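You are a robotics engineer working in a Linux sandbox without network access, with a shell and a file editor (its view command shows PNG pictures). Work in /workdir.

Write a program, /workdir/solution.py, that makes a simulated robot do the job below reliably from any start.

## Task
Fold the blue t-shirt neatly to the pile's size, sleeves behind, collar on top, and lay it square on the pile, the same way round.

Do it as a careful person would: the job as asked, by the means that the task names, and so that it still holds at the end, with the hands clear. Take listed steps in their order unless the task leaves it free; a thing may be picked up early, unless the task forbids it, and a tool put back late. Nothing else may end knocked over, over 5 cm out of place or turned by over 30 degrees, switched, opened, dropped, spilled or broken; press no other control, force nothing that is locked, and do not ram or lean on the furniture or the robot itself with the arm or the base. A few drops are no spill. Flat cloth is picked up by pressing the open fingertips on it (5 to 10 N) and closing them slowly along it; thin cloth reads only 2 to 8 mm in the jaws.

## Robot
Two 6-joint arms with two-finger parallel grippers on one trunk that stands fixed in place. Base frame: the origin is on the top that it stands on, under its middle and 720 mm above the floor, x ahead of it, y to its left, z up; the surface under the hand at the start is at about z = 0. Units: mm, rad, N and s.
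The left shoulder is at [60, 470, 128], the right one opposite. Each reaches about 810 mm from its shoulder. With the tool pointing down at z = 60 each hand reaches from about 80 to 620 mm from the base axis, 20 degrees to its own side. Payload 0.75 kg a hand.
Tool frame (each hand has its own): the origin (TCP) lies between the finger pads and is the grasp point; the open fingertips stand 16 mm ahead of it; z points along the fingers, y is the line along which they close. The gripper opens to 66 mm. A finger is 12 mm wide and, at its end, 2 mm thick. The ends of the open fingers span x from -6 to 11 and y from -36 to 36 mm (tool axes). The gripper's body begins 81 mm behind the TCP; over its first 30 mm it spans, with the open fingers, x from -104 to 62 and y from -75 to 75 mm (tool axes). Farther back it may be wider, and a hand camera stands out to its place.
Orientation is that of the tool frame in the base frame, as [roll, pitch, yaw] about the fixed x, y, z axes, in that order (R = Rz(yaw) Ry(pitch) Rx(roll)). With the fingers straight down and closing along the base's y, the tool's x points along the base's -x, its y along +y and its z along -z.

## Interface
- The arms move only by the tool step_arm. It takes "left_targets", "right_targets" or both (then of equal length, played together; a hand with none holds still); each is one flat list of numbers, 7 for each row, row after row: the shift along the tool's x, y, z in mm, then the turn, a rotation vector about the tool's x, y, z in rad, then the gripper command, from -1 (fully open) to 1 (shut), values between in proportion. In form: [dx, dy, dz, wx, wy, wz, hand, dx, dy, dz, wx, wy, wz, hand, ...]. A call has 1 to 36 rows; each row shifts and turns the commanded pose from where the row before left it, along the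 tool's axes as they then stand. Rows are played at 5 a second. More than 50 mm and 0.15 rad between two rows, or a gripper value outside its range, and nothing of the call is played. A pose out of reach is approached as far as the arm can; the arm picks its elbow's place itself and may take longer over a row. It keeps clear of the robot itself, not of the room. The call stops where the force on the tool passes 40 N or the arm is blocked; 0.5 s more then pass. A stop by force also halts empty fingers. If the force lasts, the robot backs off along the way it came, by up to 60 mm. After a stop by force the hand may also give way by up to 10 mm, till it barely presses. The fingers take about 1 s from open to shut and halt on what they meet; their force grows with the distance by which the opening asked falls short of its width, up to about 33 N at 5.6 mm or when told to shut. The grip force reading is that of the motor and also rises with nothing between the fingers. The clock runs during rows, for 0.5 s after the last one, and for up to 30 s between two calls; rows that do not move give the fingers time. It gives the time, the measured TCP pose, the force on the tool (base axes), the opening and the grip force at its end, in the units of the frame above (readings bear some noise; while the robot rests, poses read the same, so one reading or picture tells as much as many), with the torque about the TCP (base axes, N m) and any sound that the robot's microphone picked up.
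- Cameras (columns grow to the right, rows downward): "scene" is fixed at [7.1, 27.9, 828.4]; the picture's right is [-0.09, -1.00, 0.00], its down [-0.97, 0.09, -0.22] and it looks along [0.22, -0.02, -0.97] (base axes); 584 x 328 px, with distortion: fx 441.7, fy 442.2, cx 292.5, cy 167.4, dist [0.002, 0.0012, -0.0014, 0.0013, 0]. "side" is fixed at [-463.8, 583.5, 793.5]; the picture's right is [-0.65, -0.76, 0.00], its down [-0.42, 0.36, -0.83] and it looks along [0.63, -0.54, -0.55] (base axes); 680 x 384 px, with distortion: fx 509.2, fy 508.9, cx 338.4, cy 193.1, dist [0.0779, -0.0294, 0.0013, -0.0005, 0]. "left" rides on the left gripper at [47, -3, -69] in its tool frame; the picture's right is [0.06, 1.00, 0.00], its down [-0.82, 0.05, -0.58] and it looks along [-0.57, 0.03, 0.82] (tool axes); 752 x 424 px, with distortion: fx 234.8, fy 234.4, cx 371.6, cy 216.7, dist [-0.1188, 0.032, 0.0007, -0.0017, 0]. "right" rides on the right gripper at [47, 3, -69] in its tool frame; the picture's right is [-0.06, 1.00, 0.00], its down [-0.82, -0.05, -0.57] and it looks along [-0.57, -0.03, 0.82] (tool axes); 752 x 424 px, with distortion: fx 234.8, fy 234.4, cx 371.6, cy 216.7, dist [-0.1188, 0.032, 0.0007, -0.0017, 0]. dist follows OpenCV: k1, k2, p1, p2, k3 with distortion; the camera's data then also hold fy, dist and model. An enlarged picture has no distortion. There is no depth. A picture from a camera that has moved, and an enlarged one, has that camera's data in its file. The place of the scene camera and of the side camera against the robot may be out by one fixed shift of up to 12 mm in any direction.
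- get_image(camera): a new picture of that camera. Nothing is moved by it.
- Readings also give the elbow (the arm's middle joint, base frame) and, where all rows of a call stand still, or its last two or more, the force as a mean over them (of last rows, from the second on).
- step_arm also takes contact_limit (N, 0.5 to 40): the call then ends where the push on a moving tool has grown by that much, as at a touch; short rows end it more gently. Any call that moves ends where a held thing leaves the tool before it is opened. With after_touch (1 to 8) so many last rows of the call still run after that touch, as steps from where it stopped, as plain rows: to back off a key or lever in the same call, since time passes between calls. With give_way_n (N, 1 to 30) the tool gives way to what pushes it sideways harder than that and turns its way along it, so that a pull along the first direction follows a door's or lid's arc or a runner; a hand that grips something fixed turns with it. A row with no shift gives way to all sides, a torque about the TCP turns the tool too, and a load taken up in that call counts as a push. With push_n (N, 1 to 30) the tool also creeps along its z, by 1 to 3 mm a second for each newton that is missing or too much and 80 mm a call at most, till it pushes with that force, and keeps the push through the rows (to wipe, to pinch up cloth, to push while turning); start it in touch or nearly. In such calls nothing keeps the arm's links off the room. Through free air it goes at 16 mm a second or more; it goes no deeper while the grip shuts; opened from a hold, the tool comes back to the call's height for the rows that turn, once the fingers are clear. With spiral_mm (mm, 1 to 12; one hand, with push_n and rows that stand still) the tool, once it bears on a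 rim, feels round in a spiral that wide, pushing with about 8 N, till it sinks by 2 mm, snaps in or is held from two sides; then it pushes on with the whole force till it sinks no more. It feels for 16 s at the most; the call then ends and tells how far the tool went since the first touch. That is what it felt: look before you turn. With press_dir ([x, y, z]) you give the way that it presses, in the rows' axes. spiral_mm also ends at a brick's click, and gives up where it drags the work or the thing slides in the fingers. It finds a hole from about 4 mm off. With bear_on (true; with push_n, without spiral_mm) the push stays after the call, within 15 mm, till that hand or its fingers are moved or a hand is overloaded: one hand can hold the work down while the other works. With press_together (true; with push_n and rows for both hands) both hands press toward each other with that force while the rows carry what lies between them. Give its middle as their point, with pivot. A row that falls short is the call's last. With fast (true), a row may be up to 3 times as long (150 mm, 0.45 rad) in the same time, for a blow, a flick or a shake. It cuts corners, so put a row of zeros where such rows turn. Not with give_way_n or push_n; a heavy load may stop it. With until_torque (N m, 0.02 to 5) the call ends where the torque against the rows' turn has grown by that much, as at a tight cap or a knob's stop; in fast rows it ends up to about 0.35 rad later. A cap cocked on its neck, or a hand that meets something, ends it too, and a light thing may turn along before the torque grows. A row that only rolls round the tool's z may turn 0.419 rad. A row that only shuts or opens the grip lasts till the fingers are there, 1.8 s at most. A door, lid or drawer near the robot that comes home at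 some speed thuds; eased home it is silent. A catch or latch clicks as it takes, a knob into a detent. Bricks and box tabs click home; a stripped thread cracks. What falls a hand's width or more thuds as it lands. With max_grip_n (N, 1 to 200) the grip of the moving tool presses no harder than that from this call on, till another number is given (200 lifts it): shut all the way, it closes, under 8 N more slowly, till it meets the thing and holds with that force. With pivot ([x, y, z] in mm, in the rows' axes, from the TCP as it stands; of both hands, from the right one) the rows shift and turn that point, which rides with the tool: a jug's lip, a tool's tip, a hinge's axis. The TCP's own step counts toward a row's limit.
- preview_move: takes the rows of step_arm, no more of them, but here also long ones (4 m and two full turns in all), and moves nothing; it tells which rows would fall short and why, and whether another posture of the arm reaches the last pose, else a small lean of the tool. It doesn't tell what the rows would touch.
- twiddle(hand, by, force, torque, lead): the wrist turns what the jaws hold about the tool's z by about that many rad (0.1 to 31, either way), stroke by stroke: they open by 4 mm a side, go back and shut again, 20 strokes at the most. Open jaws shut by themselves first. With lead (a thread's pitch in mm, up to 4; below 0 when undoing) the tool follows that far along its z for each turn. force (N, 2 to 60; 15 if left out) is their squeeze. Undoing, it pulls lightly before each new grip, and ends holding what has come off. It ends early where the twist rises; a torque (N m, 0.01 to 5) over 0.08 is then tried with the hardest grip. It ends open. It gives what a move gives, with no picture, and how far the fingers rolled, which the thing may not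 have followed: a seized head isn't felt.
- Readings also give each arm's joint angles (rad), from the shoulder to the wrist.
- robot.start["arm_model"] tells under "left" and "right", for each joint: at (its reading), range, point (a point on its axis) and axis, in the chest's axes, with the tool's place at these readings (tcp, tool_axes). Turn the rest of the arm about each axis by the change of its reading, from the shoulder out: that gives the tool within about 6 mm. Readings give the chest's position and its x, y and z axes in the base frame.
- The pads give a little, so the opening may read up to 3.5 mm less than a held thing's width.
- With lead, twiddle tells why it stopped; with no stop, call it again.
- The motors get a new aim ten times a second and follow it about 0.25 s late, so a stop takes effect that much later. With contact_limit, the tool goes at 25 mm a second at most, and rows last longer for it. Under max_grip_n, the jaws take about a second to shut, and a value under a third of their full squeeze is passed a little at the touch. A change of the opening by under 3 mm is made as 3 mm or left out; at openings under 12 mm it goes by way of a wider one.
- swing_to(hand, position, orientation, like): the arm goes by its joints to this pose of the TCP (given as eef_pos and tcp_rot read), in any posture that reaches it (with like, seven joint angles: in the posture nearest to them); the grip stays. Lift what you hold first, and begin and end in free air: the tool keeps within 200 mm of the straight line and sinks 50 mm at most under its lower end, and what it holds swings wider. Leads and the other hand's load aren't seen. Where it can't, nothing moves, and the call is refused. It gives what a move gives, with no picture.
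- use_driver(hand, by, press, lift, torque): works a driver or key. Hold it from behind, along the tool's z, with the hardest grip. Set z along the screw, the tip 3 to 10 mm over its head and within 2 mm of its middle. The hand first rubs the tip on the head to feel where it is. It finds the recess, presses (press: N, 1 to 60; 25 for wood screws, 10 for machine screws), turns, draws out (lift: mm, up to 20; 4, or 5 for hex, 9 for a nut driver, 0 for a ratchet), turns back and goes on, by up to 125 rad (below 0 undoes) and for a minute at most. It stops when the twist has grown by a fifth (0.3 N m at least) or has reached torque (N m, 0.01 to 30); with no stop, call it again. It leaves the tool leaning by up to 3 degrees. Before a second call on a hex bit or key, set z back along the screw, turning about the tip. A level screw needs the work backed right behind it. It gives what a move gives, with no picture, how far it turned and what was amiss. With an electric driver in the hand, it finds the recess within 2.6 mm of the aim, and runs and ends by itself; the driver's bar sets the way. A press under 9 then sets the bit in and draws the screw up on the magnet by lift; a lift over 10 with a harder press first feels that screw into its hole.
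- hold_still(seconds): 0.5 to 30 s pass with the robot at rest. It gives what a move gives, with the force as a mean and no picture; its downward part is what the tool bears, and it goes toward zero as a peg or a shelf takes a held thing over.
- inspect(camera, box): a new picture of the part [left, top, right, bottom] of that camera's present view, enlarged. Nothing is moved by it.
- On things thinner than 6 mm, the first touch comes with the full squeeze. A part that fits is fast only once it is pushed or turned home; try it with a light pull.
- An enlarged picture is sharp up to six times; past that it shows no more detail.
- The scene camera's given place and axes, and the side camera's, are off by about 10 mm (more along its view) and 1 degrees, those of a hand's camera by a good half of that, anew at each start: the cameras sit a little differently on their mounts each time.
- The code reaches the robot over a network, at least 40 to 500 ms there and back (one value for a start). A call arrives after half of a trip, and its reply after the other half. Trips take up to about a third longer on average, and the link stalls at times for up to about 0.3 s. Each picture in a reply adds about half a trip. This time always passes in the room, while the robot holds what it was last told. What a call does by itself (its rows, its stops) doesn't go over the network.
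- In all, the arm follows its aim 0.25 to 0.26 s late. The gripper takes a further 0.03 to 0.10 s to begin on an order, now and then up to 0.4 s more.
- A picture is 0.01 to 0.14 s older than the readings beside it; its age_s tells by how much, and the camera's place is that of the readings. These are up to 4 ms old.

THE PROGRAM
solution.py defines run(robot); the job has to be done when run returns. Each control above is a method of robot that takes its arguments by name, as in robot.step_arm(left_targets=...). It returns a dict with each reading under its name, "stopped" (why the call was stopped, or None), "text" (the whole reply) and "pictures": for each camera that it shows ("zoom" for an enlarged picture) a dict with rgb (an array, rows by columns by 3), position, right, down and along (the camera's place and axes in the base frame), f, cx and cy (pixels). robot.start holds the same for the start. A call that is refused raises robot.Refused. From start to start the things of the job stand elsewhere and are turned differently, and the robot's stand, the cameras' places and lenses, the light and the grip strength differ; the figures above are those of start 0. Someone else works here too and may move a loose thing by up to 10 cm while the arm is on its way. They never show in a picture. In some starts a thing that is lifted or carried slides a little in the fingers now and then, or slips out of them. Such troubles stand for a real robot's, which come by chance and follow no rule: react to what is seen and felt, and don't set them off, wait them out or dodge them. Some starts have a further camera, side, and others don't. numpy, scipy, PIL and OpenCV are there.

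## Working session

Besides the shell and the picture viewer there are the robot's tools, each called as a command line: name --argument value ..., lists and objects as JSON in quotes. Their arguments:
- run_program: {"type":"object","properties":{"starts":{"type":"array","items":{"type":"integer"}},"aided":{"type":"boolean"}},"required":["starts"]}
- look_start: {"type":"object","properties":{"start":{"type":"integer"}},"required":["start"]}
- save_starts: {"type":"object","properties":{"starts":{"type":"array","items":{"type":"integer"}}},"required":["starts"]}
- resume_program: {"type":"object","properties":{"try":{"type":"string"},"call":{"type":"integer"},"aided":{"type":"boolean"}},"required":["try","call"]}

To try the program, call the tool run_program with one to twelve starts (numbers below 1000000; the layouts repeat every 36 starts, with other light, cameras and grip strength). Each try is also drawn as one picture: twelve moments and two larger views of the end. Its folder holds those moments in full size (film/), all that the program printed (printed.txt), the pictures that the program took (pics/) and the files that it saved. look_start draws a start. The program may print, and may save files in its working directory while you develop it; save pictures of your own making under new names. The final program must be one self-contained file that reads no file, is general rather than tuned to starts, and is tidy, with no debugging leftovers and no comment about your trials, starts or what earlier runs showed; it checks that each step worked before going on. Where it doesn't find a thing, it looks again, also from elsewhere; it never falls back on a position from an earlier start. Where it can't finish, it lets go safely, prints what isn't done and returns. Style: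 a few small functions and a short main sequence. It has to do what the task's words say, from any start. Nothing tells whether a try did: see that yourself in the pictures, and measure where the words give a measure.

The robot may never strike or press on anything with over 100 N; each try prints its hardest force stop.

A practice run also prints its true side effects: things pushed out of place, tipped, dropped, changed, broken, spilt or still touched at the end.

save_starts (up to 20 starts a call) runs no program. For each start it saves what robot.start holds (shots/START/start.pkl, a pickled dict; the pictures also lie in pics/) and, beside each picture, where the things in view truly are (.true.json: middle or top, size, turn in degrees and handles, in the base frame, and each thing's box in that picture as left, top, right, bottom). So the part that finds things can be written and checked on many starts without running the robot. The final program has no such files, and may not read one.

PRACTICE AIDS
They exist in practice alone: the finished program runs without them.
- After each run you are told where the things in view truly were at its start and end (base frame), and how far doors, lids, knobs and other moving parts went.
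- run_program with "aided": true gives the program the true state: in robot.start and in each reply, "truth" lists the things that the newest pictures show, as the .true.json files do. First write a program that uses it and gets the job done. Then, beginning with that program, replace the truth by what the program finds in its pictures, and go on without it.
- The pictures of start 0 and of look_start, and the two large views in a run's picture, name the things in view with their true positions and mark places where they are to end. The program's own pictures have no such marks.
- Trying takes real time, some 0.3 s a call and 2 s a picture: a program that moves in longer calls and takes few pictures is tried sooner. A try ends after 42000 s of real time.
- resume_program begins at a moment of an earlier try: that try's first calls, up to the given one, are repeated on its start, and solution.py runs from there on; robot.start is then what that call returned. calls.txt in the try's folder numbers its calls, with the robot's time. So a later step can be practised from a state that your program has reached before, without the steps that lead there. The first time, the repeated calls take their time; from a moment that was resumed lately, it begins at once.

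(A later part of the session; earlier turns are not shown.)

View /workdir/view/a.png

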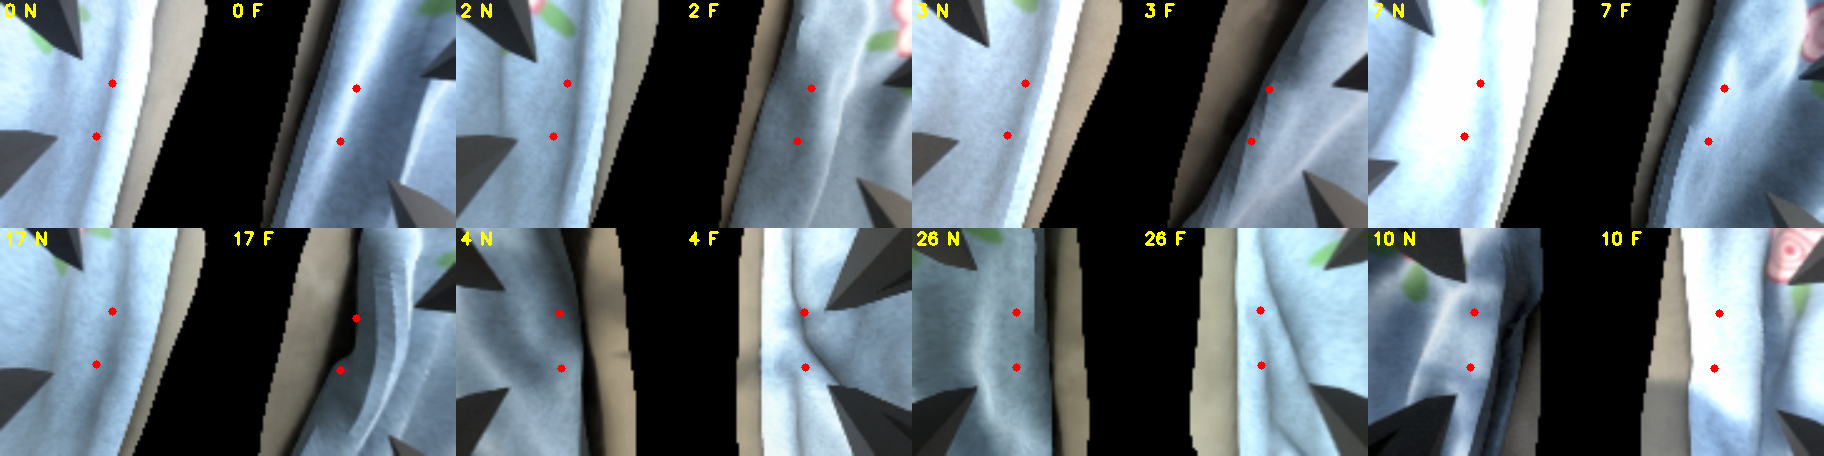

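```bash
cd /workdir; ls dev runs
```

```text
dev:
dry.sh
e10.py
e2.py
e3.py
e4.py
e5.py
e6.py
e7.py
e8.py
e9.py
fake.py
first.py
geo.py
grips.py
kin.py
lay.py
ld.py
lib0.py
lib1.py
see.py
seg.py
sheet.py
show.py
t1.py
t2.py
tops.py

runs:
003_start0
004_start0
004_start3
004_start9
005_start0
005_start1
005_start10
005_start14
005_start2
005_start20
005_start26
005_start3
005_start4
005_start6
005_start8
005_start9
006_start0
006_start12
006_start13
006_start14
006_start16
006_start19
006_start2
006_start21
006_start25
006_start3
006_start35
006_start8
007_start0
007_start12
007_start13
007_start14
007_start16
007_start19
007_start2
007_start21
007_start25
007_start3
007_start35
007_start8
008_start0
008_start12
008_start14
008_start18
008_start2
008_start20
008_start26
008_start29
008_start3
008_start4
008_start8
008_start9
009_start0
009_start10
009_start12
009_start14
009_start2
009_start20
009_start26
009_start3
009_start31
009_start4
009_start8
009_start9
010_start0
010_start10
010_start12
010_start14
010_start2
010_start20
010_start26
010_start3
010_start31
010_start4
010_start8
010_start9
011_start0
011_start10
011_start17
011_start2
011_start20
011_start26
011_start3
011_start31
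011_start4
011_start7
011_start8
011_start9
012_start0
012_start10
012_start17
012_start2
012_start20
012_start26
012_start3
012_start31
012_start4
012_start7
012_start8
012_start9
```

```bash
cd /workdir/dev; cat lib1.py; echo ------------; cat see.py
```

```text
import numpy as np, cv2, time, pickle, copy
_LOG=open('log.txt','w')
def print(*a):
    _LOG.write(' '.join(map(str,a))+'\n'); _LOG.flush()
from scipy.spatial.transform import Rotation as Rot
np.set_printoptions(suppress=True,precision=1)
HANDS=('N','F')
SH={'N':np.array([60.,470,128]),'F':np.array([60.,-470,128])}
def unit(a): return np.array([np.cos(a),np.sin(a)])
def ang(v): return np.arctan2(v[1],v[0])
def norm(v): return np.asarray(v,float)/np.linalg.norm(v)
def tilt(t): return Rot.from_rotvec([t[1],-t[0],0]).as_matrix()
def grip(w): return 1-w/33.
def feasible(h,p,R):
    w=np.asarray(p,float)-200*R[:,2]-SH[h]; d=np.linalg.norm(w); r=np.hypot(*w[:2])
    if d>596: return False
    q=np.arccos((d*d-306**2-300**2)/(2*306*300)); a=np.arctan2(r,w[2])-np.arctan2(300*np.sin(q),306+300*np.cos(q))+q
    f=np.array([*(w[:2]/r*np.sin(a)),np.cos(a)])
    return f@R[:,2]>np.cos(2.08)
def pose(h,w):
    "w=[x,y,z,yaw,tx,ty,grip]"
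    out=norm((w[:3]-SH[h])[:2]); Z=Rot.from_euler('z',w[3]).as_matrix()@np.diag([-1.,1,-1]); t=np.array(w[4:6])
    for k in np.arange(0,1.001,0.01):
        Q=tilt(t+(out*1.9-t)*k)@Z
        if feasible(h,w[:3],Q): return Q
    print('    UNREACHABLE',h,w); return Q
def near_yaw(h,p,yaw,period=2*np.pi):
    a=ang(np.asarray(p)[:2]-SH[h][:2]); return a+(yaw-a+period/2)%period-period/2
BODY=np.array([[x,y,z] for x in np.linspace(-104,62,6) for y in np.linspace(-75,75,5) for z in(-81,-111)]+[[x,y,z] for x in(47,85) for y in(-22,22) for z in(-55,-100)]+[[x,y,z] for x in(-30,30) for y in(-30,30) for z in(-160,-200,-230)]+[[0,y,z] for y in(-36,36) for z in(-40,16)])
_W={}
def warn(tag,poses):
    P={h:p+BODY@R.T for h,(p,R) in poses.items()}; d={'hands':np.linalg.norm(P['N'][:,None]-P['F'],axis=2).min()-30}
    for h,Q in P.items():
        x=np.interp(Q[:,2],[100,420],[0,-100]); d['pole'+h]=(np.hypot(Q[:,0]-x,Q[:,1])-np.where(Q[:,2]<105,48,22)).min()-20
        d['window'+h]=570-Q[:,0].max(); d['base'+h]=np.linalg.norm((Q-SH[h])[:,:2],axis=1).min()-70; d['table'+h]=Q[:-4,2].min()-15
    for k,v in d.items():
        if v<_W.get((tag,k),0): _W[tag,k]=v
class Rig:
    def __init__(s,robot,m):
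        s.robot=robot; s.m=m; s.M=np.array([1.,m,1]); s.name=dict(zip(HANDS,('left','right')[::m])); s.r=robot.start; s.log=[]; s.truth=robot.start.get('truth'); s.T0=time.time(); s.way={}; s.cmd={}
        s.dry=type(robot).__name__=='Fake'
        for h in HANDS:
            s.cmd[h]=[s.pos(h),s.rot(h)]; s.resync(h,-1. if s.width(h)>60 else 1. if s.get(h,'grip_force')>10 else grip(s.width(h)))
    def flip(s):
        s.m=-s.m; s.M=np.array([1.,s.m,1]); s.name=dict(zip(HANDS,('left','right')[::s.m])); Y=np.array([1.,-1,1]); o=dict(zip(HANDS,HANDS[::-1]))
        s.cmd={h:[s.cmd[o[h]][0]*Y,Y[:,None]*s.cmd[o[h]][1]*Y] for h in HANDS}; s.way={h:s.way[o[h]]*(1,-1,1,-1,1,-1,1) for h in HANDS}
    def resync(s,h,g):
        R=s.rot(h); t=R[:2,2]/max(1e-6,np.linalg.norm(R[:2,2]))*np.arccos(-R[2,2]); Z=tilt(t).T@R
        s.way[h]=np.array([*s.pos(h),near_yaw(h,s.pos(h),np.arctan2(-Z[0,1],Z[1,1])),*t,g])
    def get(s,h,k): return s.r[s.name[h]+'_'+k]
    def width(s,h): return s.get(h,'gripper_width')
    def pos(s,h): return np.array(s.get(h,'eef_pos'),float)*s.M
    def rot(s,h): return s.M[:,None]*Rot.from_euler('xyz',s.get(h,'tcp_rot')).as_matrix()*s.M
    def shirt(s):
        t=[t for t in s.truth if 'blue' in t['name']][0]
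        return dict(t,**{k:np.array(t[k])*s.M for k in('centre','corners','own_corners','neck')})
    def tell(s):
        t=s.shirt(); print('    TRUTH',t['own_corners'].round().tolist(),'neck',t['neck'],'open',t['lies_open'],'top',t['top_z'],{k:v for k,v in t.items() if k not in('name','centre','corners','own_corners','neck','lies_open','top_z','box')})
    def note(s,tag,r,t0,hands=()):
        if r.get('truth'): s.truth=r['truth']
        print('%s wall %.0f clock %s %s'%(tag,time.time()-t0,r.get('clock'),(r['stopped'] or '')[:90]))
        for h in hands:
            e=Rot.from_matrix(s.rot(h)@s.cmd[h][1].T).as_rotvec()
            print('    %s cmd %s off %s rot %s tilt %.0f F %s w %.1f gf %.0f'%(h,s.cmd[h][0].round(),s.pos(h)-s.cmd[h][0],np.degrees(e),np.degrees(np.arccos(np.clip(-s.rot(h)[2,2],-1,1))),s.get(h,'force'),s.width(h),s.get(h,'grip_force')))
    def go(s,tag,*legs,step=45,**opts):
        hs=[h for h in HANDS if any(h in g for g in legs)]; rows=[]; cur={h:list(s.cmd[h]) for h in hs}; big=3 if opts.get('fast') else 1
        for g in legs:
            goal={h:np.array([c if v is None else v for v,c in zip(list(g.get(h,[]))+[None]*7,s.way[h])],float) for h in hs}
            n=max([g.get('n',1)]+[int(np.ceil(max(np.linalg.norm((goal[h]-s.way[h])[:3])/g.get('step',step),np.linalg.norm((goal[h]-s.way[h])[3:6])/0.13/big))) for h in hs])
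            for i in range(1,n+1):
                to={h:s.way[h]+(goal[h]-s.way[h])*i/n for h in hs}; to={h:(w[:3],pose(h,w)) for h,w in to.items()}
                k=max(1,*[int(np.ceil(max(np.linalg.norm(to[h][0]-cur[h][0])/49.5,Rot.from_matrix(cur[h][1].T@to[h][1]).magnitude()/0.149)/big)) for h in hs])
                d={h:((to[h][0]-cur[h][0])/k,Rot.from_matrix(cur[h][1].T@to[h][1]).as_rotvec()/k) for h in hs}
                for _ in range(k):
                    row={}
                    for h in hs:
                        r=[*(cur[h][1].T@d[h][0]*s.M),*(d[h][1]*s.M*s.m),goal[h][6]]
                        cur[h]=[cur[h][0]+d[h][0],cur[h][1]@Rot.from_rotvec(d[h][1]).as_matrix()]; row[h]=(r,cur[h])
                    rows.append(row); warn(tag,{h:cur.get(h,s.cmd[h]) for h in HANDS})
            s.way.update(goal)
        for a in range(0,len(rows),36):
            t0=time.time(); part=rows[a:a+36]
            s.r=s.robot.step_arm(**{s.name[h]+'_targets':[float(x) for r in part for x in r[h][0]] for h in hs},**opts)
            for h in hs: s.cmd[h]=part[-1][h][1]
            s.note(tag,s.r,t0,hs)
            extra=s.r['text'].split('chest axes')[1].split('\n')[1:]
            extra=[e for e in extra if 'so far' not in e]
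            if extra: print('    TEXT',' '.join(extra)[:300])
            short=max(np.linalg.norm(s.pos(h)-s.cmd[h][0]) for h in hs)>35
            if short: print('    SHORT',s.r['text'].split('clock')[0][:400].replace('\n',' '))
            if s.r['stopped'] or short:
                for h in hs: s.cmd[h]=[s.pos(h),s.rot(h)]; s.resync(h,s.way[h][6])
                break
        s.log.append((tag,{k:v for k,v in s.r.items() if k not in('text','pictures')},copy.deepcopy(s.cmd),copy.deepcopy(s.way)))
        return s.r
    def pic(s,c,box=None):
        c=s.name.get(c,c); r=s.robot.get_image(camera=c) if box is None else s.robot.inspect(camera=c,box=[int(x) for x in box])
        if r.get('truth'): s.truth=r['truth']
        p=r['pictures'][c if box is None else 'zoom']
        s.log.append(('pic '+c,{k:v for k,v in p.items() if k!='rgb'},r.get('truth'),s.m))
        return p
    def look(s,cams=('scene','side')):
        for c in cams:
            if c!='side' or c in s.robot.start['pictures']: s.pic(c)
        s.tell()
    def save(s): print('WARN',{k:int(v) for k,v in _W.items()}); pickle.dump(s.log,open('log.pkl','wb')); print('total wall %.0f'%(time.time()-s.T0), 'began',time.strftime('%H:%M:%S',time.gmtime(s.T0)))
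    def park(s,hs=HANDS,z=280):
        s.go('park',{h:[None,None,max(150,s.way[h][2])] for h in hs},{h:[330,SH[h][1]*(1.15 if h=='N' else 0.8),z,0,0,0,-1] for h in hs})
    def pinch(s,G,z=14,**opts):
        "G: hand -> (xy, yaw, tilt vector, width)"
        s.go('over',{h:[None,None,max(130,s.way[h][2])] for h in G},{h:[*G[h][0][:2],130,near_yaw(h,G[h][0],G[h][1]),*G[h][2],grip(G[h][3])] for h in G})
        for h in G: s.pic(h)
        s.go('near',{h:[None,None,55] for h in G})
        for h in G: s.pic(h)
        s.go('down',{h:[None,None,z+20] for h in G},dict(step=10,**{h:[None,None,z] for h in G}))
        s.go('close',{h:[None]*6+[1] for h in G},max_grip_n=25,**opts)
    def drop(s,hs=HANDS,w=30,away=(0,0)):
        s.go('open',dict(n=3,**{h:[None,None,s.way[h][2]+1,None,None,None,grip(w)] for h in hs}),dict(step=25,**{h:[*(s.way[h][:2]+away),s.way[h][2]+45] for h in hs}),{h:[None,None,max(130,s.way[h][2]+45)] for h in hs})
def which(robot):
    c=np.array([t for t in robot.start['truth'] if 'blue' in t['name']][0]['centre'][:2]); return min(LAYOUT,key=lambda k:np.linalg.norm(c-LAYOUT[k]))
BEHIND=[4,5,9,10,11,18,20,26,27,28,29,30,31,32,33]
LAYOUT={0: [229.0, 65.0], 1: [262.0, 71.0], 2: [245.0, 20.0], 3: [216.0, 14.0], 4: [202.0, -61.0], 5: [161.0, -160.0], 6: [249.0, 71.0], 7: [247.0, 34.0], 8: [259.0, 81.0], 9: [189.0, -71.0], 10: [193.0, -71.0], 11: [199.0, -123.0], 12: [253.0, 76.0], 13: [146.0, 108.0], 14: [200.0, 67.0], 15: [254.0, 67.0], 16: [158.0, 108.0], 17: [286.0, 87.0], 18: [160.0, -99.0], 19: [223.0, 117.0], 20: [230.0, -15.0], 21: [230.0, 61.0], 22: [285.0, 8.0], 23: [205.0, 48.0], 24: [260.0, 79.0], 25: [175.0, 124.0], 26: [175.0, -92.0], 27: [226.0, -88.0], 28: [178.0, -77.0], 29: [203.0, -7.0], 30: [230.0, -38.0], 31: [188.0, -22.0], 32: [210.0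, -68.0], 33: [159.0, -124.0], 34: [190.0, 74.0], 35: [240.0, 9.0]}
PILE= {0: [280.0, -223.0, -78.0], 1: [222.0, -250.0, -65.0], 2: [219.0, -260.0, -80.0], 3: [188.0, -274.0, -100.0], 4: [163.0, 210.0, 91.0], 5: [140.0, 219.0, 62.0], 6: [192.0, -247.0, -81.0], 7: [250.0, -294.0, -67.0], 8: [224.0, -260.0, -60.0], 9: [170.0, 185.0, 89.0], 10: [231.0, 267.0, 85.0], 11: [127.0, 233.0, 117.0], 12: [144.0, -208.0, -112.0], 13: [201.0, -182.0, -57.0], 14: [169.0, -223.0, -71.0], 15: [186.0, -252.0, -91.0], 16: [221.0, -233.0, -109.0], 17: [220.0, -252.0, -56.0], 18: [213.0, 203.0, 118.0], 19: [188.0, -237.0, -117.0], 20: [230.0, 285.0, 103.0], 21: [244.0, -243.0, -115.0], 22: [179.0, -224.0, -77.0], 23: [72.0, -210.0, -106.0], 24: [144.0, -235.0, -92.0], 25: [175.0, -244.0, -56.0], 26: [235.0, 181.0, 83.0], 27: [260.0, 229.0, 103.0], 28: [273.0, 261.0, 65.0], 29: [243.0, 286.0, 114.0], 30: [220.0, 252.0, 63.0], 31: [154.0, 226.0, 94.0], 32: [153.0, 180.0, 81.0], 34: [197.0, -167.0, -76.0], 35: [228.0, -244.0, -60.0]}
------------
def unit(a): return np.array([np.cos(a),np.sin(a)])
def turn(a): return np.array([unit(a),unit(a+np.pi/2)]).T
def project(cam,P):
    P=np.asarray(P,float)-cam['position']; z=np.maximum(P@cam['along'],1e-3); x,y=P@cam['right']/z,P@cam['down']/z
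    k1,k2,p1,p2,_=cam.get('dist',[0]*5); r=np.minimum(x*x+y*y,9); g=1+k1*r+k2*r*r
    return np.stack([cam['f']*(x*g+2*p1*x*y+p2*(r+2*x*x))+cam['cx'],cam.get('fy',cam['f'])*(y*g+p1*(r+2*y*y)+2*p2*x*y)+cam['cy']],-1)
def colours(rgb):
    v=cv2.GaussianBlur(rgb.astype(np.float32),(0,0),0.8); L=np.log(v+12)
    c=np.dstack([L[...,2]-L[...,0],L[...,1]-L[...,0]])
    grey=(np.abs(c[...,0]+0.05)<0.22)&(np.abs(c[...,1]-c[...,0]*0.45)<0.07)&(v.min(2)>50)&(v.max(2)<240)
    if grey.any(): c=c-np.median(c[grey],axis=0)
    return c[...,0],c[...,1],v
def blue(rgb):
    b,g,v=colours(rgb)
    sure=(b>0.3)&(g>0.1)&(b>g); pale=(b>np.interp(v[...,2],[215,252],[0.3,0.1]))&(b>g-0.02)&(g>0.03)
    n,lab=cv2.connectedComponents((sure|pale).astype(np.uint8))
    return (np.bincount(lab[sure],minlength=n)>40)[lab]
def unhidden(cam,tool):
    "where the hand's own fingers leave the picture free; tool = (position, axes, opening)"
    free=np.ones(cam['rgb'].shape[:2],np.uint8); p,R,w=tool
    for s in(-1,1):
        tip=project(cam,p+R@(0,s*w/2,16)); 
        cv2.fillPoly(free,[np.int32(tip+np.array([(-22*s,-42),(40*s,-30),(330*s,15),(450*s,15),(450*s,330),(0,330)]))],0)
    return free
STEP=2.
class Map:
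    "a picture seen from above on a level plane: +1 where the thing is, -1 where it is not, 0 where the picture does not tell"
    def __init__(s,cam,mask,centre,reach,z,free=None,M=1):
        a=np.arange(-reach,reach+1,STEP); s.origin=np.asarray(centre,float)-reach
        X,Y=np.meshgrid(a+centre[0],a+centre[1]); s.uv=project(cam,np.dstack([X,Y,np.full_like(X,z)])*M).astype(np.float32)
        s.value=s.sample((mask*2.-1)*(1 if free is None else free))
    def sample(s,im): return cv2.remap(im.astype(np.float32),s.uv,None,cv2.INTER_LINEAR)
def stencil(outline,centre,size,band=22):
    "signed weights round an outline, within size of centre (own coordinates); returns image and its origin"
    r=int(max(size)/STEP)+12; im=np.zeros((2*r+1,2*r+1),np.uint8); cv2.fillPoly(im,[np.int32(((np.array(outline)-centre)/STEP+r)*16)],1,shift=4)
    d=(cv2.distanceTransform(im,cv2.DIST_L2,5)-cv2.distanceTransform(1-im,cv2.DIST_L2,5))*STEP
    a=(np.arange(2*r+1)-r)*STEP; win=np.clip(3*(1-np.hypot(a/size[0],a[:,None]/size[1])),0,1)
    return (np.sign(d)*np.exp(-(d/band)**2)*win).astype(np.float32)
def fit(m,T,angles,flip=1):
    "best place and angle of stencil T's centre in map m, and the share of agreement"
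    r=T.shape[0]//2; best=(-1,None,None)
    for a in angles:
        A=turn(a)@np.diag([1,flip]); W=cv2.warpAffine(T,np.c_[A,r-A@(r,r)],T.shape)
        S=cv2.matchTemplate(m.value,W,cv2.TM_CCORR)/np.abs(W).sum(); _,v,_,at=cv2.minMaxLoc(S)
        if v>best[0]: best=(v,m.origin+(np.array(at)+r)*STEP,a)
    return best
HALF=[(0,8),(30,6),(53,0),(140,43),(247,100),(199,180),(157,171),(157,422),(0,422)]
PATTERN=np.array(HALF+[(-u,v) for u,v in HALF[::-1]],float)
```

```bash
cd /workdir/dev; cat e10.py; cat dry.sh; cat ld.py; cat show.py; cat tops.py
```

```text
U=97
def perp(v): return np.array([-v[1],v[0]])
def cuffs(b,fx,Y,edge):
    t=b.shirt(); A,B=t['own_corners'][2:,:2]
    ex=norm(B-A); ey=perp(ex)*b.m
    b.go('pre',{h:[220,SH[h][1]*0.55,260,0,0,0] for h in HANDS})
    G=[(A+ex*8-ey*14,ang(ex),ex*0.3,50),(B+ex*6-ey*10,ang(-ex),-ex*0.3,44)]
    b.pinch(dict(zip('FN',G if A[1]<B[1] else G[::-1])))
    X=min(375,edge-60) if fx>0 else 160
    if Y<100: X=315
    def hold(x,half,z,lean): return {h:[x,Y+s*half,z,-s*np.pi/2,0,-s*lean] for h,s in (('N',1),('F',-1))}
    b.go('lift1',dict(step=30,**{h:[None,None,100] for h in HANDS}),hold(270,160,280,0.5),hold(X-40*fx,210,400,0.6),dict(step=25,**hold(X-10*fx,228,360,0.5)),dict(step=15,**hold(X,228,320,0.4)))
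    b.go('lay1',hold(X-90*fx,228,260,0.4),{'F':[max(135,X-225*fx),Y-228,140,None,0,0.4],'N':[max(190,X-225*fx),Y+228,140,None,0,-0.3]},{'N':[None,Y+210,70 if Y>100 else 110]})
    b.drop(['N']); b.go('look',{'N':[280,Y+170,300,-np.pi/2,0,0,-1]}); b.look(('scene','N'))
class Sheet:
    def __init__(s,O,ev,eu): s.O,s.ev,s.eu=np.array(O,float),np.array(ev),np.array(eu)
    def at(s,u,v): return s.O+s.eu*u+s.ev*v
    def uv(s,p): return np.array([s.eu,s.ev])@(p[:2]-s.O)
    def held(s,P,q,beta,alpha,shift=0,z0=12):
        n=unit(beta); D=np.dot(n,P)-q; p=np.array(P)+n*(D*(np.cos(alpha)-1)+shift)
        return [*s.at(*p),z0+D*np.sin(alpha)]
def view(b,h,centre,reach,z):
    c=b.pic(h); n=b.name[h]; tool=(np.array(b.r[n+'_eef_pos']),Rot.from_euler('xyz',b.r[n+'_tcp_rot']).as_matrix(),b.width(h))
    return Map(c,blue(c['rgb']),centre,reach,z,unhidden(c,tool),b.M)
def take(b,h,guess,av,flip,cen,size,tgt,inward,w,lean):
    "av: direction of v; flip +1 if v is u turned left"
    T=stencil(PATTERN,np.array(cen,float),size); a=av-flip*np.pi/2; p=np.array(guess,float); r=max(size)+24; A=turn(a)@np.diag([1,flip]); c=p+A@(np.array(cen)-tgt)
    b.go('up',{h:[None,None,max(140,b.way[h][2])]})
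    for z,reach,span in((150,75,36),(110,26,9),(62,12,0)):
        e=A[:,1]*inward; b.go('over',{h:[*(p+e*(z-62)*0.1),z,near_yaw(h,p,ang(e)),*(e*0.1),-1]})
        sc,q,a2=fit(view(b,h,c,r+reach,4),T,a+np.radians(np.arange(-span,span+1,3)),flip)
        if not b.dry: print('    fit %.2f moved'%sc,q-c,'turn %.0f'%np.degrees(a2-a)); c,a=q,a2
        A=turn(a)@np.diag([1,flip]); p=c+A@(np.array(tgt)-cen)
    print('    target',p,'off guess',p-guess)
    e=A[:,1]*inward
    for i in range(3):
        b.go('down',{h:[*(p+e*7*i),36,None,*(e*lean),grip(w)],'n':2},dict(step=10,**{h:[None,None,14-2*i]})); b.go('close',{h:[None]*6+[1]},max_grip_n=25)
        print('    cross %.0f'%np.degrees(np.arcsin(b.rot(h)[2,1])))
        if b.width(h)>1: return True
        b.go('again',{h:[None,None,40,None,None,None,grip(w)],'n':3})
def collar(b,fx,y0,kept):
    t=b.shirt(); H=t['own_corners'][:2,:2]; H=H[np.argsort(H[:,1])]
    if b.dry: H=np.array([[275+fx*40,-115],[275+fx*40,195]])
    u=norm(H[1]-H[0]); v=np.array([u[1],-u[0]])*fx
    if not take(b,'N',H[0]+u*(157-U)-v*15,ang(v),fx,(130,415),(85,60),(U,406),-1,40,0.25): return False
    yaw={'F':np.pi/2*(1+fx),'N':-np.pi/2}; X=lambda s:282+fx*s
    mid={'F':[270-40*fx,y0-70,300,np.pi/2*(1+fx/2),0,0.2],'N':[270+40*fx,y0+170,400,-np.pi/2*(1+fx/2),0,-0.3]}
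    b.go('lift2',dict(step=30,N=[None,None,100],F=[None,None,200]),mid,{'F':[X(-70),y0-90,430,yaw['F'],0,0],'N':[X(-70),y0+215,530,yaw['N'],0,0]},dict(step=25,F=[X(-160),y0-120,405],N=[X(-165),y0+198,480]))
    b.go('lay2',dict(F=[X(-130),y0-100,290],N=[X(-140),y0+216,365]),dict(F=[X(160),y0+105,70],N=[X(-20),y0+360,150]),step=35)
    b.drop(['F']); b.go('aside',{'F':[X(40),y0-20,170,np.pi/2,0,0,-1]}); b.look(('scene',))
    if not take(b,'F',(X(35),y0+30),np.pi/2,fx,(68,10),(75,50),(U,37),1,44,0.2): return False
    b.go('lift3',dict(step=30,F=[None,None,100],N=[None,None,200]),{'F':[280,y0-20,390,np.pi/2,0,0.2],'N':[280,y0+348,390,-np.pi/2,0,-0.2]})
    return True
def slay(b,S,kept,over,path):
    V={'F':37,'N':406}; yaw={'F':ang(S.ev),'N':ang(-S.ev)}; d={'F':0,'N':0}
    def hold(s,z,lean=0): return {h:[*S.at(s-U+d[h],V[h]),z,yaw[h],*(unit(yaw[h])*0.15-S.eu*lean)] for h in HANDS}
    b.go('top',hold(195,370),dict(n=3,F=[])); b.look(('side',))
    b.go('flap',hold(90,305),hold(-10,230),hold(-over,200),step=30); b.look(('scene','side','F','N'))
    C=b.shirt()['own_corners']; hem=min(C[:2],key=lambda c:c[2]); cuff=C[5-kept]
    e={'N':S.uv(hem)[0]+U-(157-U),'F':S.uv(cuff)[0]+U-(247-U)}; print('    flap off',e,'v',S.uv(hem)[1]-422,S.uv(cuff)[1]-100)
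    if not b.dry: d={h:np.clip(e[h],-40,40) for h in e}
    P=[[(0,190),(40,158),(115,85),(172,38)],[(0,190),(60,165),(135,105),(175,50)],[(10,180),(35,150),(110,70),(160,32)]][path]
    b.go('panel',*[hold(s,z,l) for (s,z),l in zip(P,(0,0.1,0.3,0.5))],dict(step=12,**hold(2*U-4,28,0.5)),step=25); b.look(('scene','F','N'))
    b.drop(away=S.eu*20); A,B=[S.at(U+d[h],V[h]) for h in 'FN']; ev=norm(B-A); eu=perp(ev)*np.sign(perp(ev)@S.eu)
    S=Sheet(A-eu*U-ev*V['F'],ev,eu)
    b.go('look',{'F':[*S.at(0,-20),330,ang(S.ev),0,0,-1],'N':[*(S.at(0,420)+(60,0)),330,ang(-S.ev),0,0,-1]}); b.look(('F','N')); b.park(); b.look(('scene',))
    t=b.shirt(); print('    strip',[S.uv(c).round().tolist() for c in (*t['own_corners'],t['neck'])])
    return S
def pair(c,a,half,z,lean,roll=0):
    "hands on either side of c across the direction a, N to its left; lean = (N, F)"
    w=perp(a)
    return {h:[*(c+w*s*half),z,near_yaw(h,c,ang(-w*s)),*(-w*s*l+a*roll)] for h,s,l in(('N',1,lean[0]),('F',-1,lean[1]))}
def ending(b,S,k,w,path,roll):
    x,y,a=PILE[k]; pc=np.array([x,y*b.m]); e=unit(np.radians(a+90))*(1,b.m); sg=np.sign(e[0]); half=72; Z=42; v0=236
    c=S.at(0,v0); a0=-S.ev*sg; a1=e*sg; l0=(0.55,0.55) if perp(a0)[0]>0 else (0.62,0.4); l1=(0.8,0.25)
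    G=pair(c,a0,half,0,l0); b.pinch({h:(G[h][:2],G[h][3],G[h][4:6],w) for h in HANDS},z=13)
    print('    cross',[round(np.degrees(np.arcsin(b.rot(h)[2,1]))) for h in HANDS])
    if max(map(b.width,HANDS))<1: return
    turn=(ang(a1)-ang(a0)+np.pi)%(2*np.pi)-np.pi
    at=lambda s,z,r=0:pair(pc+e*s,a1,half,Z+z,l1,r*sg)
    s0=165 if sg>0 else 140; cs=pc+e*s0; c1=c-S.ev*(110 if S.ev[1]>0 else 0); H=v0+Z+25
    b.go('lift',dict(step=25,**pair(c+(c1-c)*0.1,a0,half,90,l0)),pair(c1,a0,half,H-30,l0),step=30); b.look(('side',))
    b.go('carry',*[pair(c1+(cs-c1)*f,unit(ang(a0)+turn*f),half,H,np.array(l0)*(1-f)+np.array(l1)*f) for f in(0.25,0.5,0.75,1)],dict(n=4,**at(s0,v0-[22,-5][path])),step=30); b.look(('side','scene','F','N'))
    P=[[(74,195),(-40,95)],[(40,185),(-45,110)]][path]
    b.go('lay',at(*P[0]),at(*P[1],roll*0.6),dict(step=15,**at(-108,36,roll)),step=25); b.look(('scene',))
    b.drop(w=30,away=-e*15); b.park(['N']); b.go('look',{'F':[*(pc+(60,-90)),330,np.pi/2,0,0,-1]}); b.look(('F',)); b.park(['F']); b.look()
    t=b.shirt(); print('    final',[(np.array([e,perp(e)])@(c[:2]-pc)).round().tolist() for c in (*t['own_corners'],t['neck'])])
EDGE={4:455,5:415,9:445,10:415,11:400,18:410,20:450,26:435,27:440,28:440,29:430,30:430,31:440,32:440,33:395}
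def corners(k,m):
    x,y,a=PILE[k]; e=unit(np.radians(a+90)); return np.array([(np.array([x,y])+e*i*120+perp(e)*j*100)*(1,m) for i in(-1,1) for j in(-1,1)])
def run(robot):
    k=which(robot); m=-1 if k in BEHIND else 1; fx=-m; edge=EDGE.get(k,540)
    i=[0,2,3,8,7,17,4,9,20,26,10,31].index(k); K1=i in(6,8,9,10,11)
    b=Rig(robot,-m if K1 else m); kept=3 if K1 else 2; C=corners(k,m)
    print('K1',K1,'i',i)
    cuffs(b,fx,65 if K1 else 130,edge)
    if not collar(b,fx,-200 if K1 else 0,kept): return b.save()
    if fx<0:
        ev=unit(np.radians(105)); O=np.array([360.,-100])
        while any(-12<(c-O)@ev and abs((c-O)@perp(ev))<115 for c in C) or O[1]<C[:,1].max()-5: O+=(0,5)
        S=Sheet(O,ev,perp(ev))
    elif K1: S=Sheet((min(edge-110,310),-(C[:,1].max()+15)-422),(0,1),(1,0))
    else: ev=unit(np.radians(80)); S=Sheet((min(edge-110,310)-60,C[:,1].max()+15),ev,-perp(ev))
    print('    strip at',S.O)
    S=slay(b,S,kept,(30,55)[i%2],i%3)
    if K1: b.flip(); Y=np.array([1,-1]); S=Sheet(S.O*Y,S.ev*Y,S.eu*Y)
    ending(b,S,k,(44,58)[i//3%2],i//2%2,0.35 if fx>0 or i%2 else 0)
    b.save()
for k in "$@"; do python3 fake.py $k; echo $k unreach $(grep -c UNREACH /tmp/log.txt) $(grep "strip at" /tmp/log.txt) $(grep cross /tmp/log.txt) $(grep clock /tmp/log.txt | tail -1 | cut -d' ' -f5) $(grep WARN /tmp/log.txt | sed 's/WARN//' | tr -d "'(){} " | tr ',' ' ' | awk '{for(i=1;i<NF;i+=2){split($(i+1),a,":"); if(a[2]+0<-18) printf "%s/%s ",$i,$(i+1)}}'); done
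import pickle,glob,cv2,numpy as np,json
from scipy.spatial.transform import Rotation as Rot
def pics(run,k):
    "yield (previous tag, name, cam with rgb, tool, truth, mirror)"
    d=glob.glob(f'/workdir/runs/{run}_start{k}')[0]; L=pickle.load(open(d+'/log.pkl','rb')); F=[f for f in sorted(glob.glob(d+'/pics/*.png')) if not f.split('/')[-1].startswith('000')]; i=0; out=[]; r=None; tag=''
    for e in L:
        if e[0].startswith('pic '):
            c={k:(np.array(v) if isinstance(v,list) else v) for k,v in e[1].items()}; c['file']=F[i]; i+=1; n=e[0][4:]
            tool=(np.array(r[n+'_eef_pos']),Rot.from_euler('xyz',r[n+'_tcp_rot']).as_matrix(),r[n+'_gripper_width']) if n in('left','right') and r else None
            out.append((tag,n,c,tool,e[2],e[3] if len(e)>3 else 1))
        else: tag,r=e[0],e[1]
    return out
def rgb(c): c['rgb']=cv2.imread(c['file'])[...,::-1].copy(); return c
import sys,glob,cv2
from sheet import sheet
# usage: show.py run starts cam idx cols scale
run,starts,cam,idx=sys.argv[1:5]; cols=int(sys.argv[5]) if len(sys.argv)>5 else 3; sc=float(sys.argv[6]) if len(sys.argv)>6 else 1
ds=sorted(glob.glob(f'/workdir/runs/{run}_*'),key=lambda d:int(''.join(c for c in d.split('start')[-1].split('_')[0] if c.isdigit()) or 0))
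if starts!='all': ds=[d for d in ds if d.split('start')[-1].split('_')[0] in starts.split(',')]
ims=[];lab=[]
for d in ds:
    fs=[f for f in sorted(glob.glob(d+'/pics/*.png')) if any(c in f.split('/')[-1] for c in cam.split(','))] if not cam.startswith('@') else sorted(glob.glob(d+'/'+cam[1:]))
    sel=fs if idx=='all' else [fs[int(i)] for i in idx.split(',') if -len(fs)<=int(i)<len(fs)]
    for f in sel: ims.append(cv2.imread(f)); lab.append(d.split('start')[-1]+' '+f.split('/')[-1][:-4])
sheet(ims,cols,'/workdir/view/a.png',lab,sc)
import sys,glob,cv2,json,numpy as np
from sheet import sheet
from geo import *
BEHIND=[4,5,9,10,11,18,20,26,27,28,29,30,31,32,33]
def lp(f):
    c=json.load(open(f[:-4]+'.json')); c['rgb']=cv2.imread(f); return c
if __name__=='__main__':
    run,starts,cam,idx=sys.argv[1:5]; cols=int(sys.argv[5]); x0,x1,y0,y1,s=map(float,sys.argv[6:11])
    ds=sorted(glob.glob(f'/workdir/runs/{run}_*'),key=lambda d:int(d.split('start')[-1].split('_')[0]))
    if starts!='all': ds=[d for k in starts.split(',') for d in ds if d.split('start')[-1].split('_')[0]==k]
    ims=[];lab=[]
    for d in ds:
        k=int(d.split('start')[-1].split('_')[0]); fs=[f for f in sorted(glob.glob(d+'/pics/*.png')) if any(c in f.split('/')[-1] for c in cam.split(','))]
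        for f in [fs[int(i)] for i in idx.split(',') if -len(fs)<=int(i)<len(fs)]:
            ims.append(topview(lp(f),x0,x1,-y1,-y0,s)[:,::-1].copy() if k%36 in BEHIND else topview(lp(f),x0,x1,y0,y1,s)); lab.append(f'{k} '+f.split('/')[-1][:3])
    sheet(ims,cols,'/workdir/view/a.png',lab)
```

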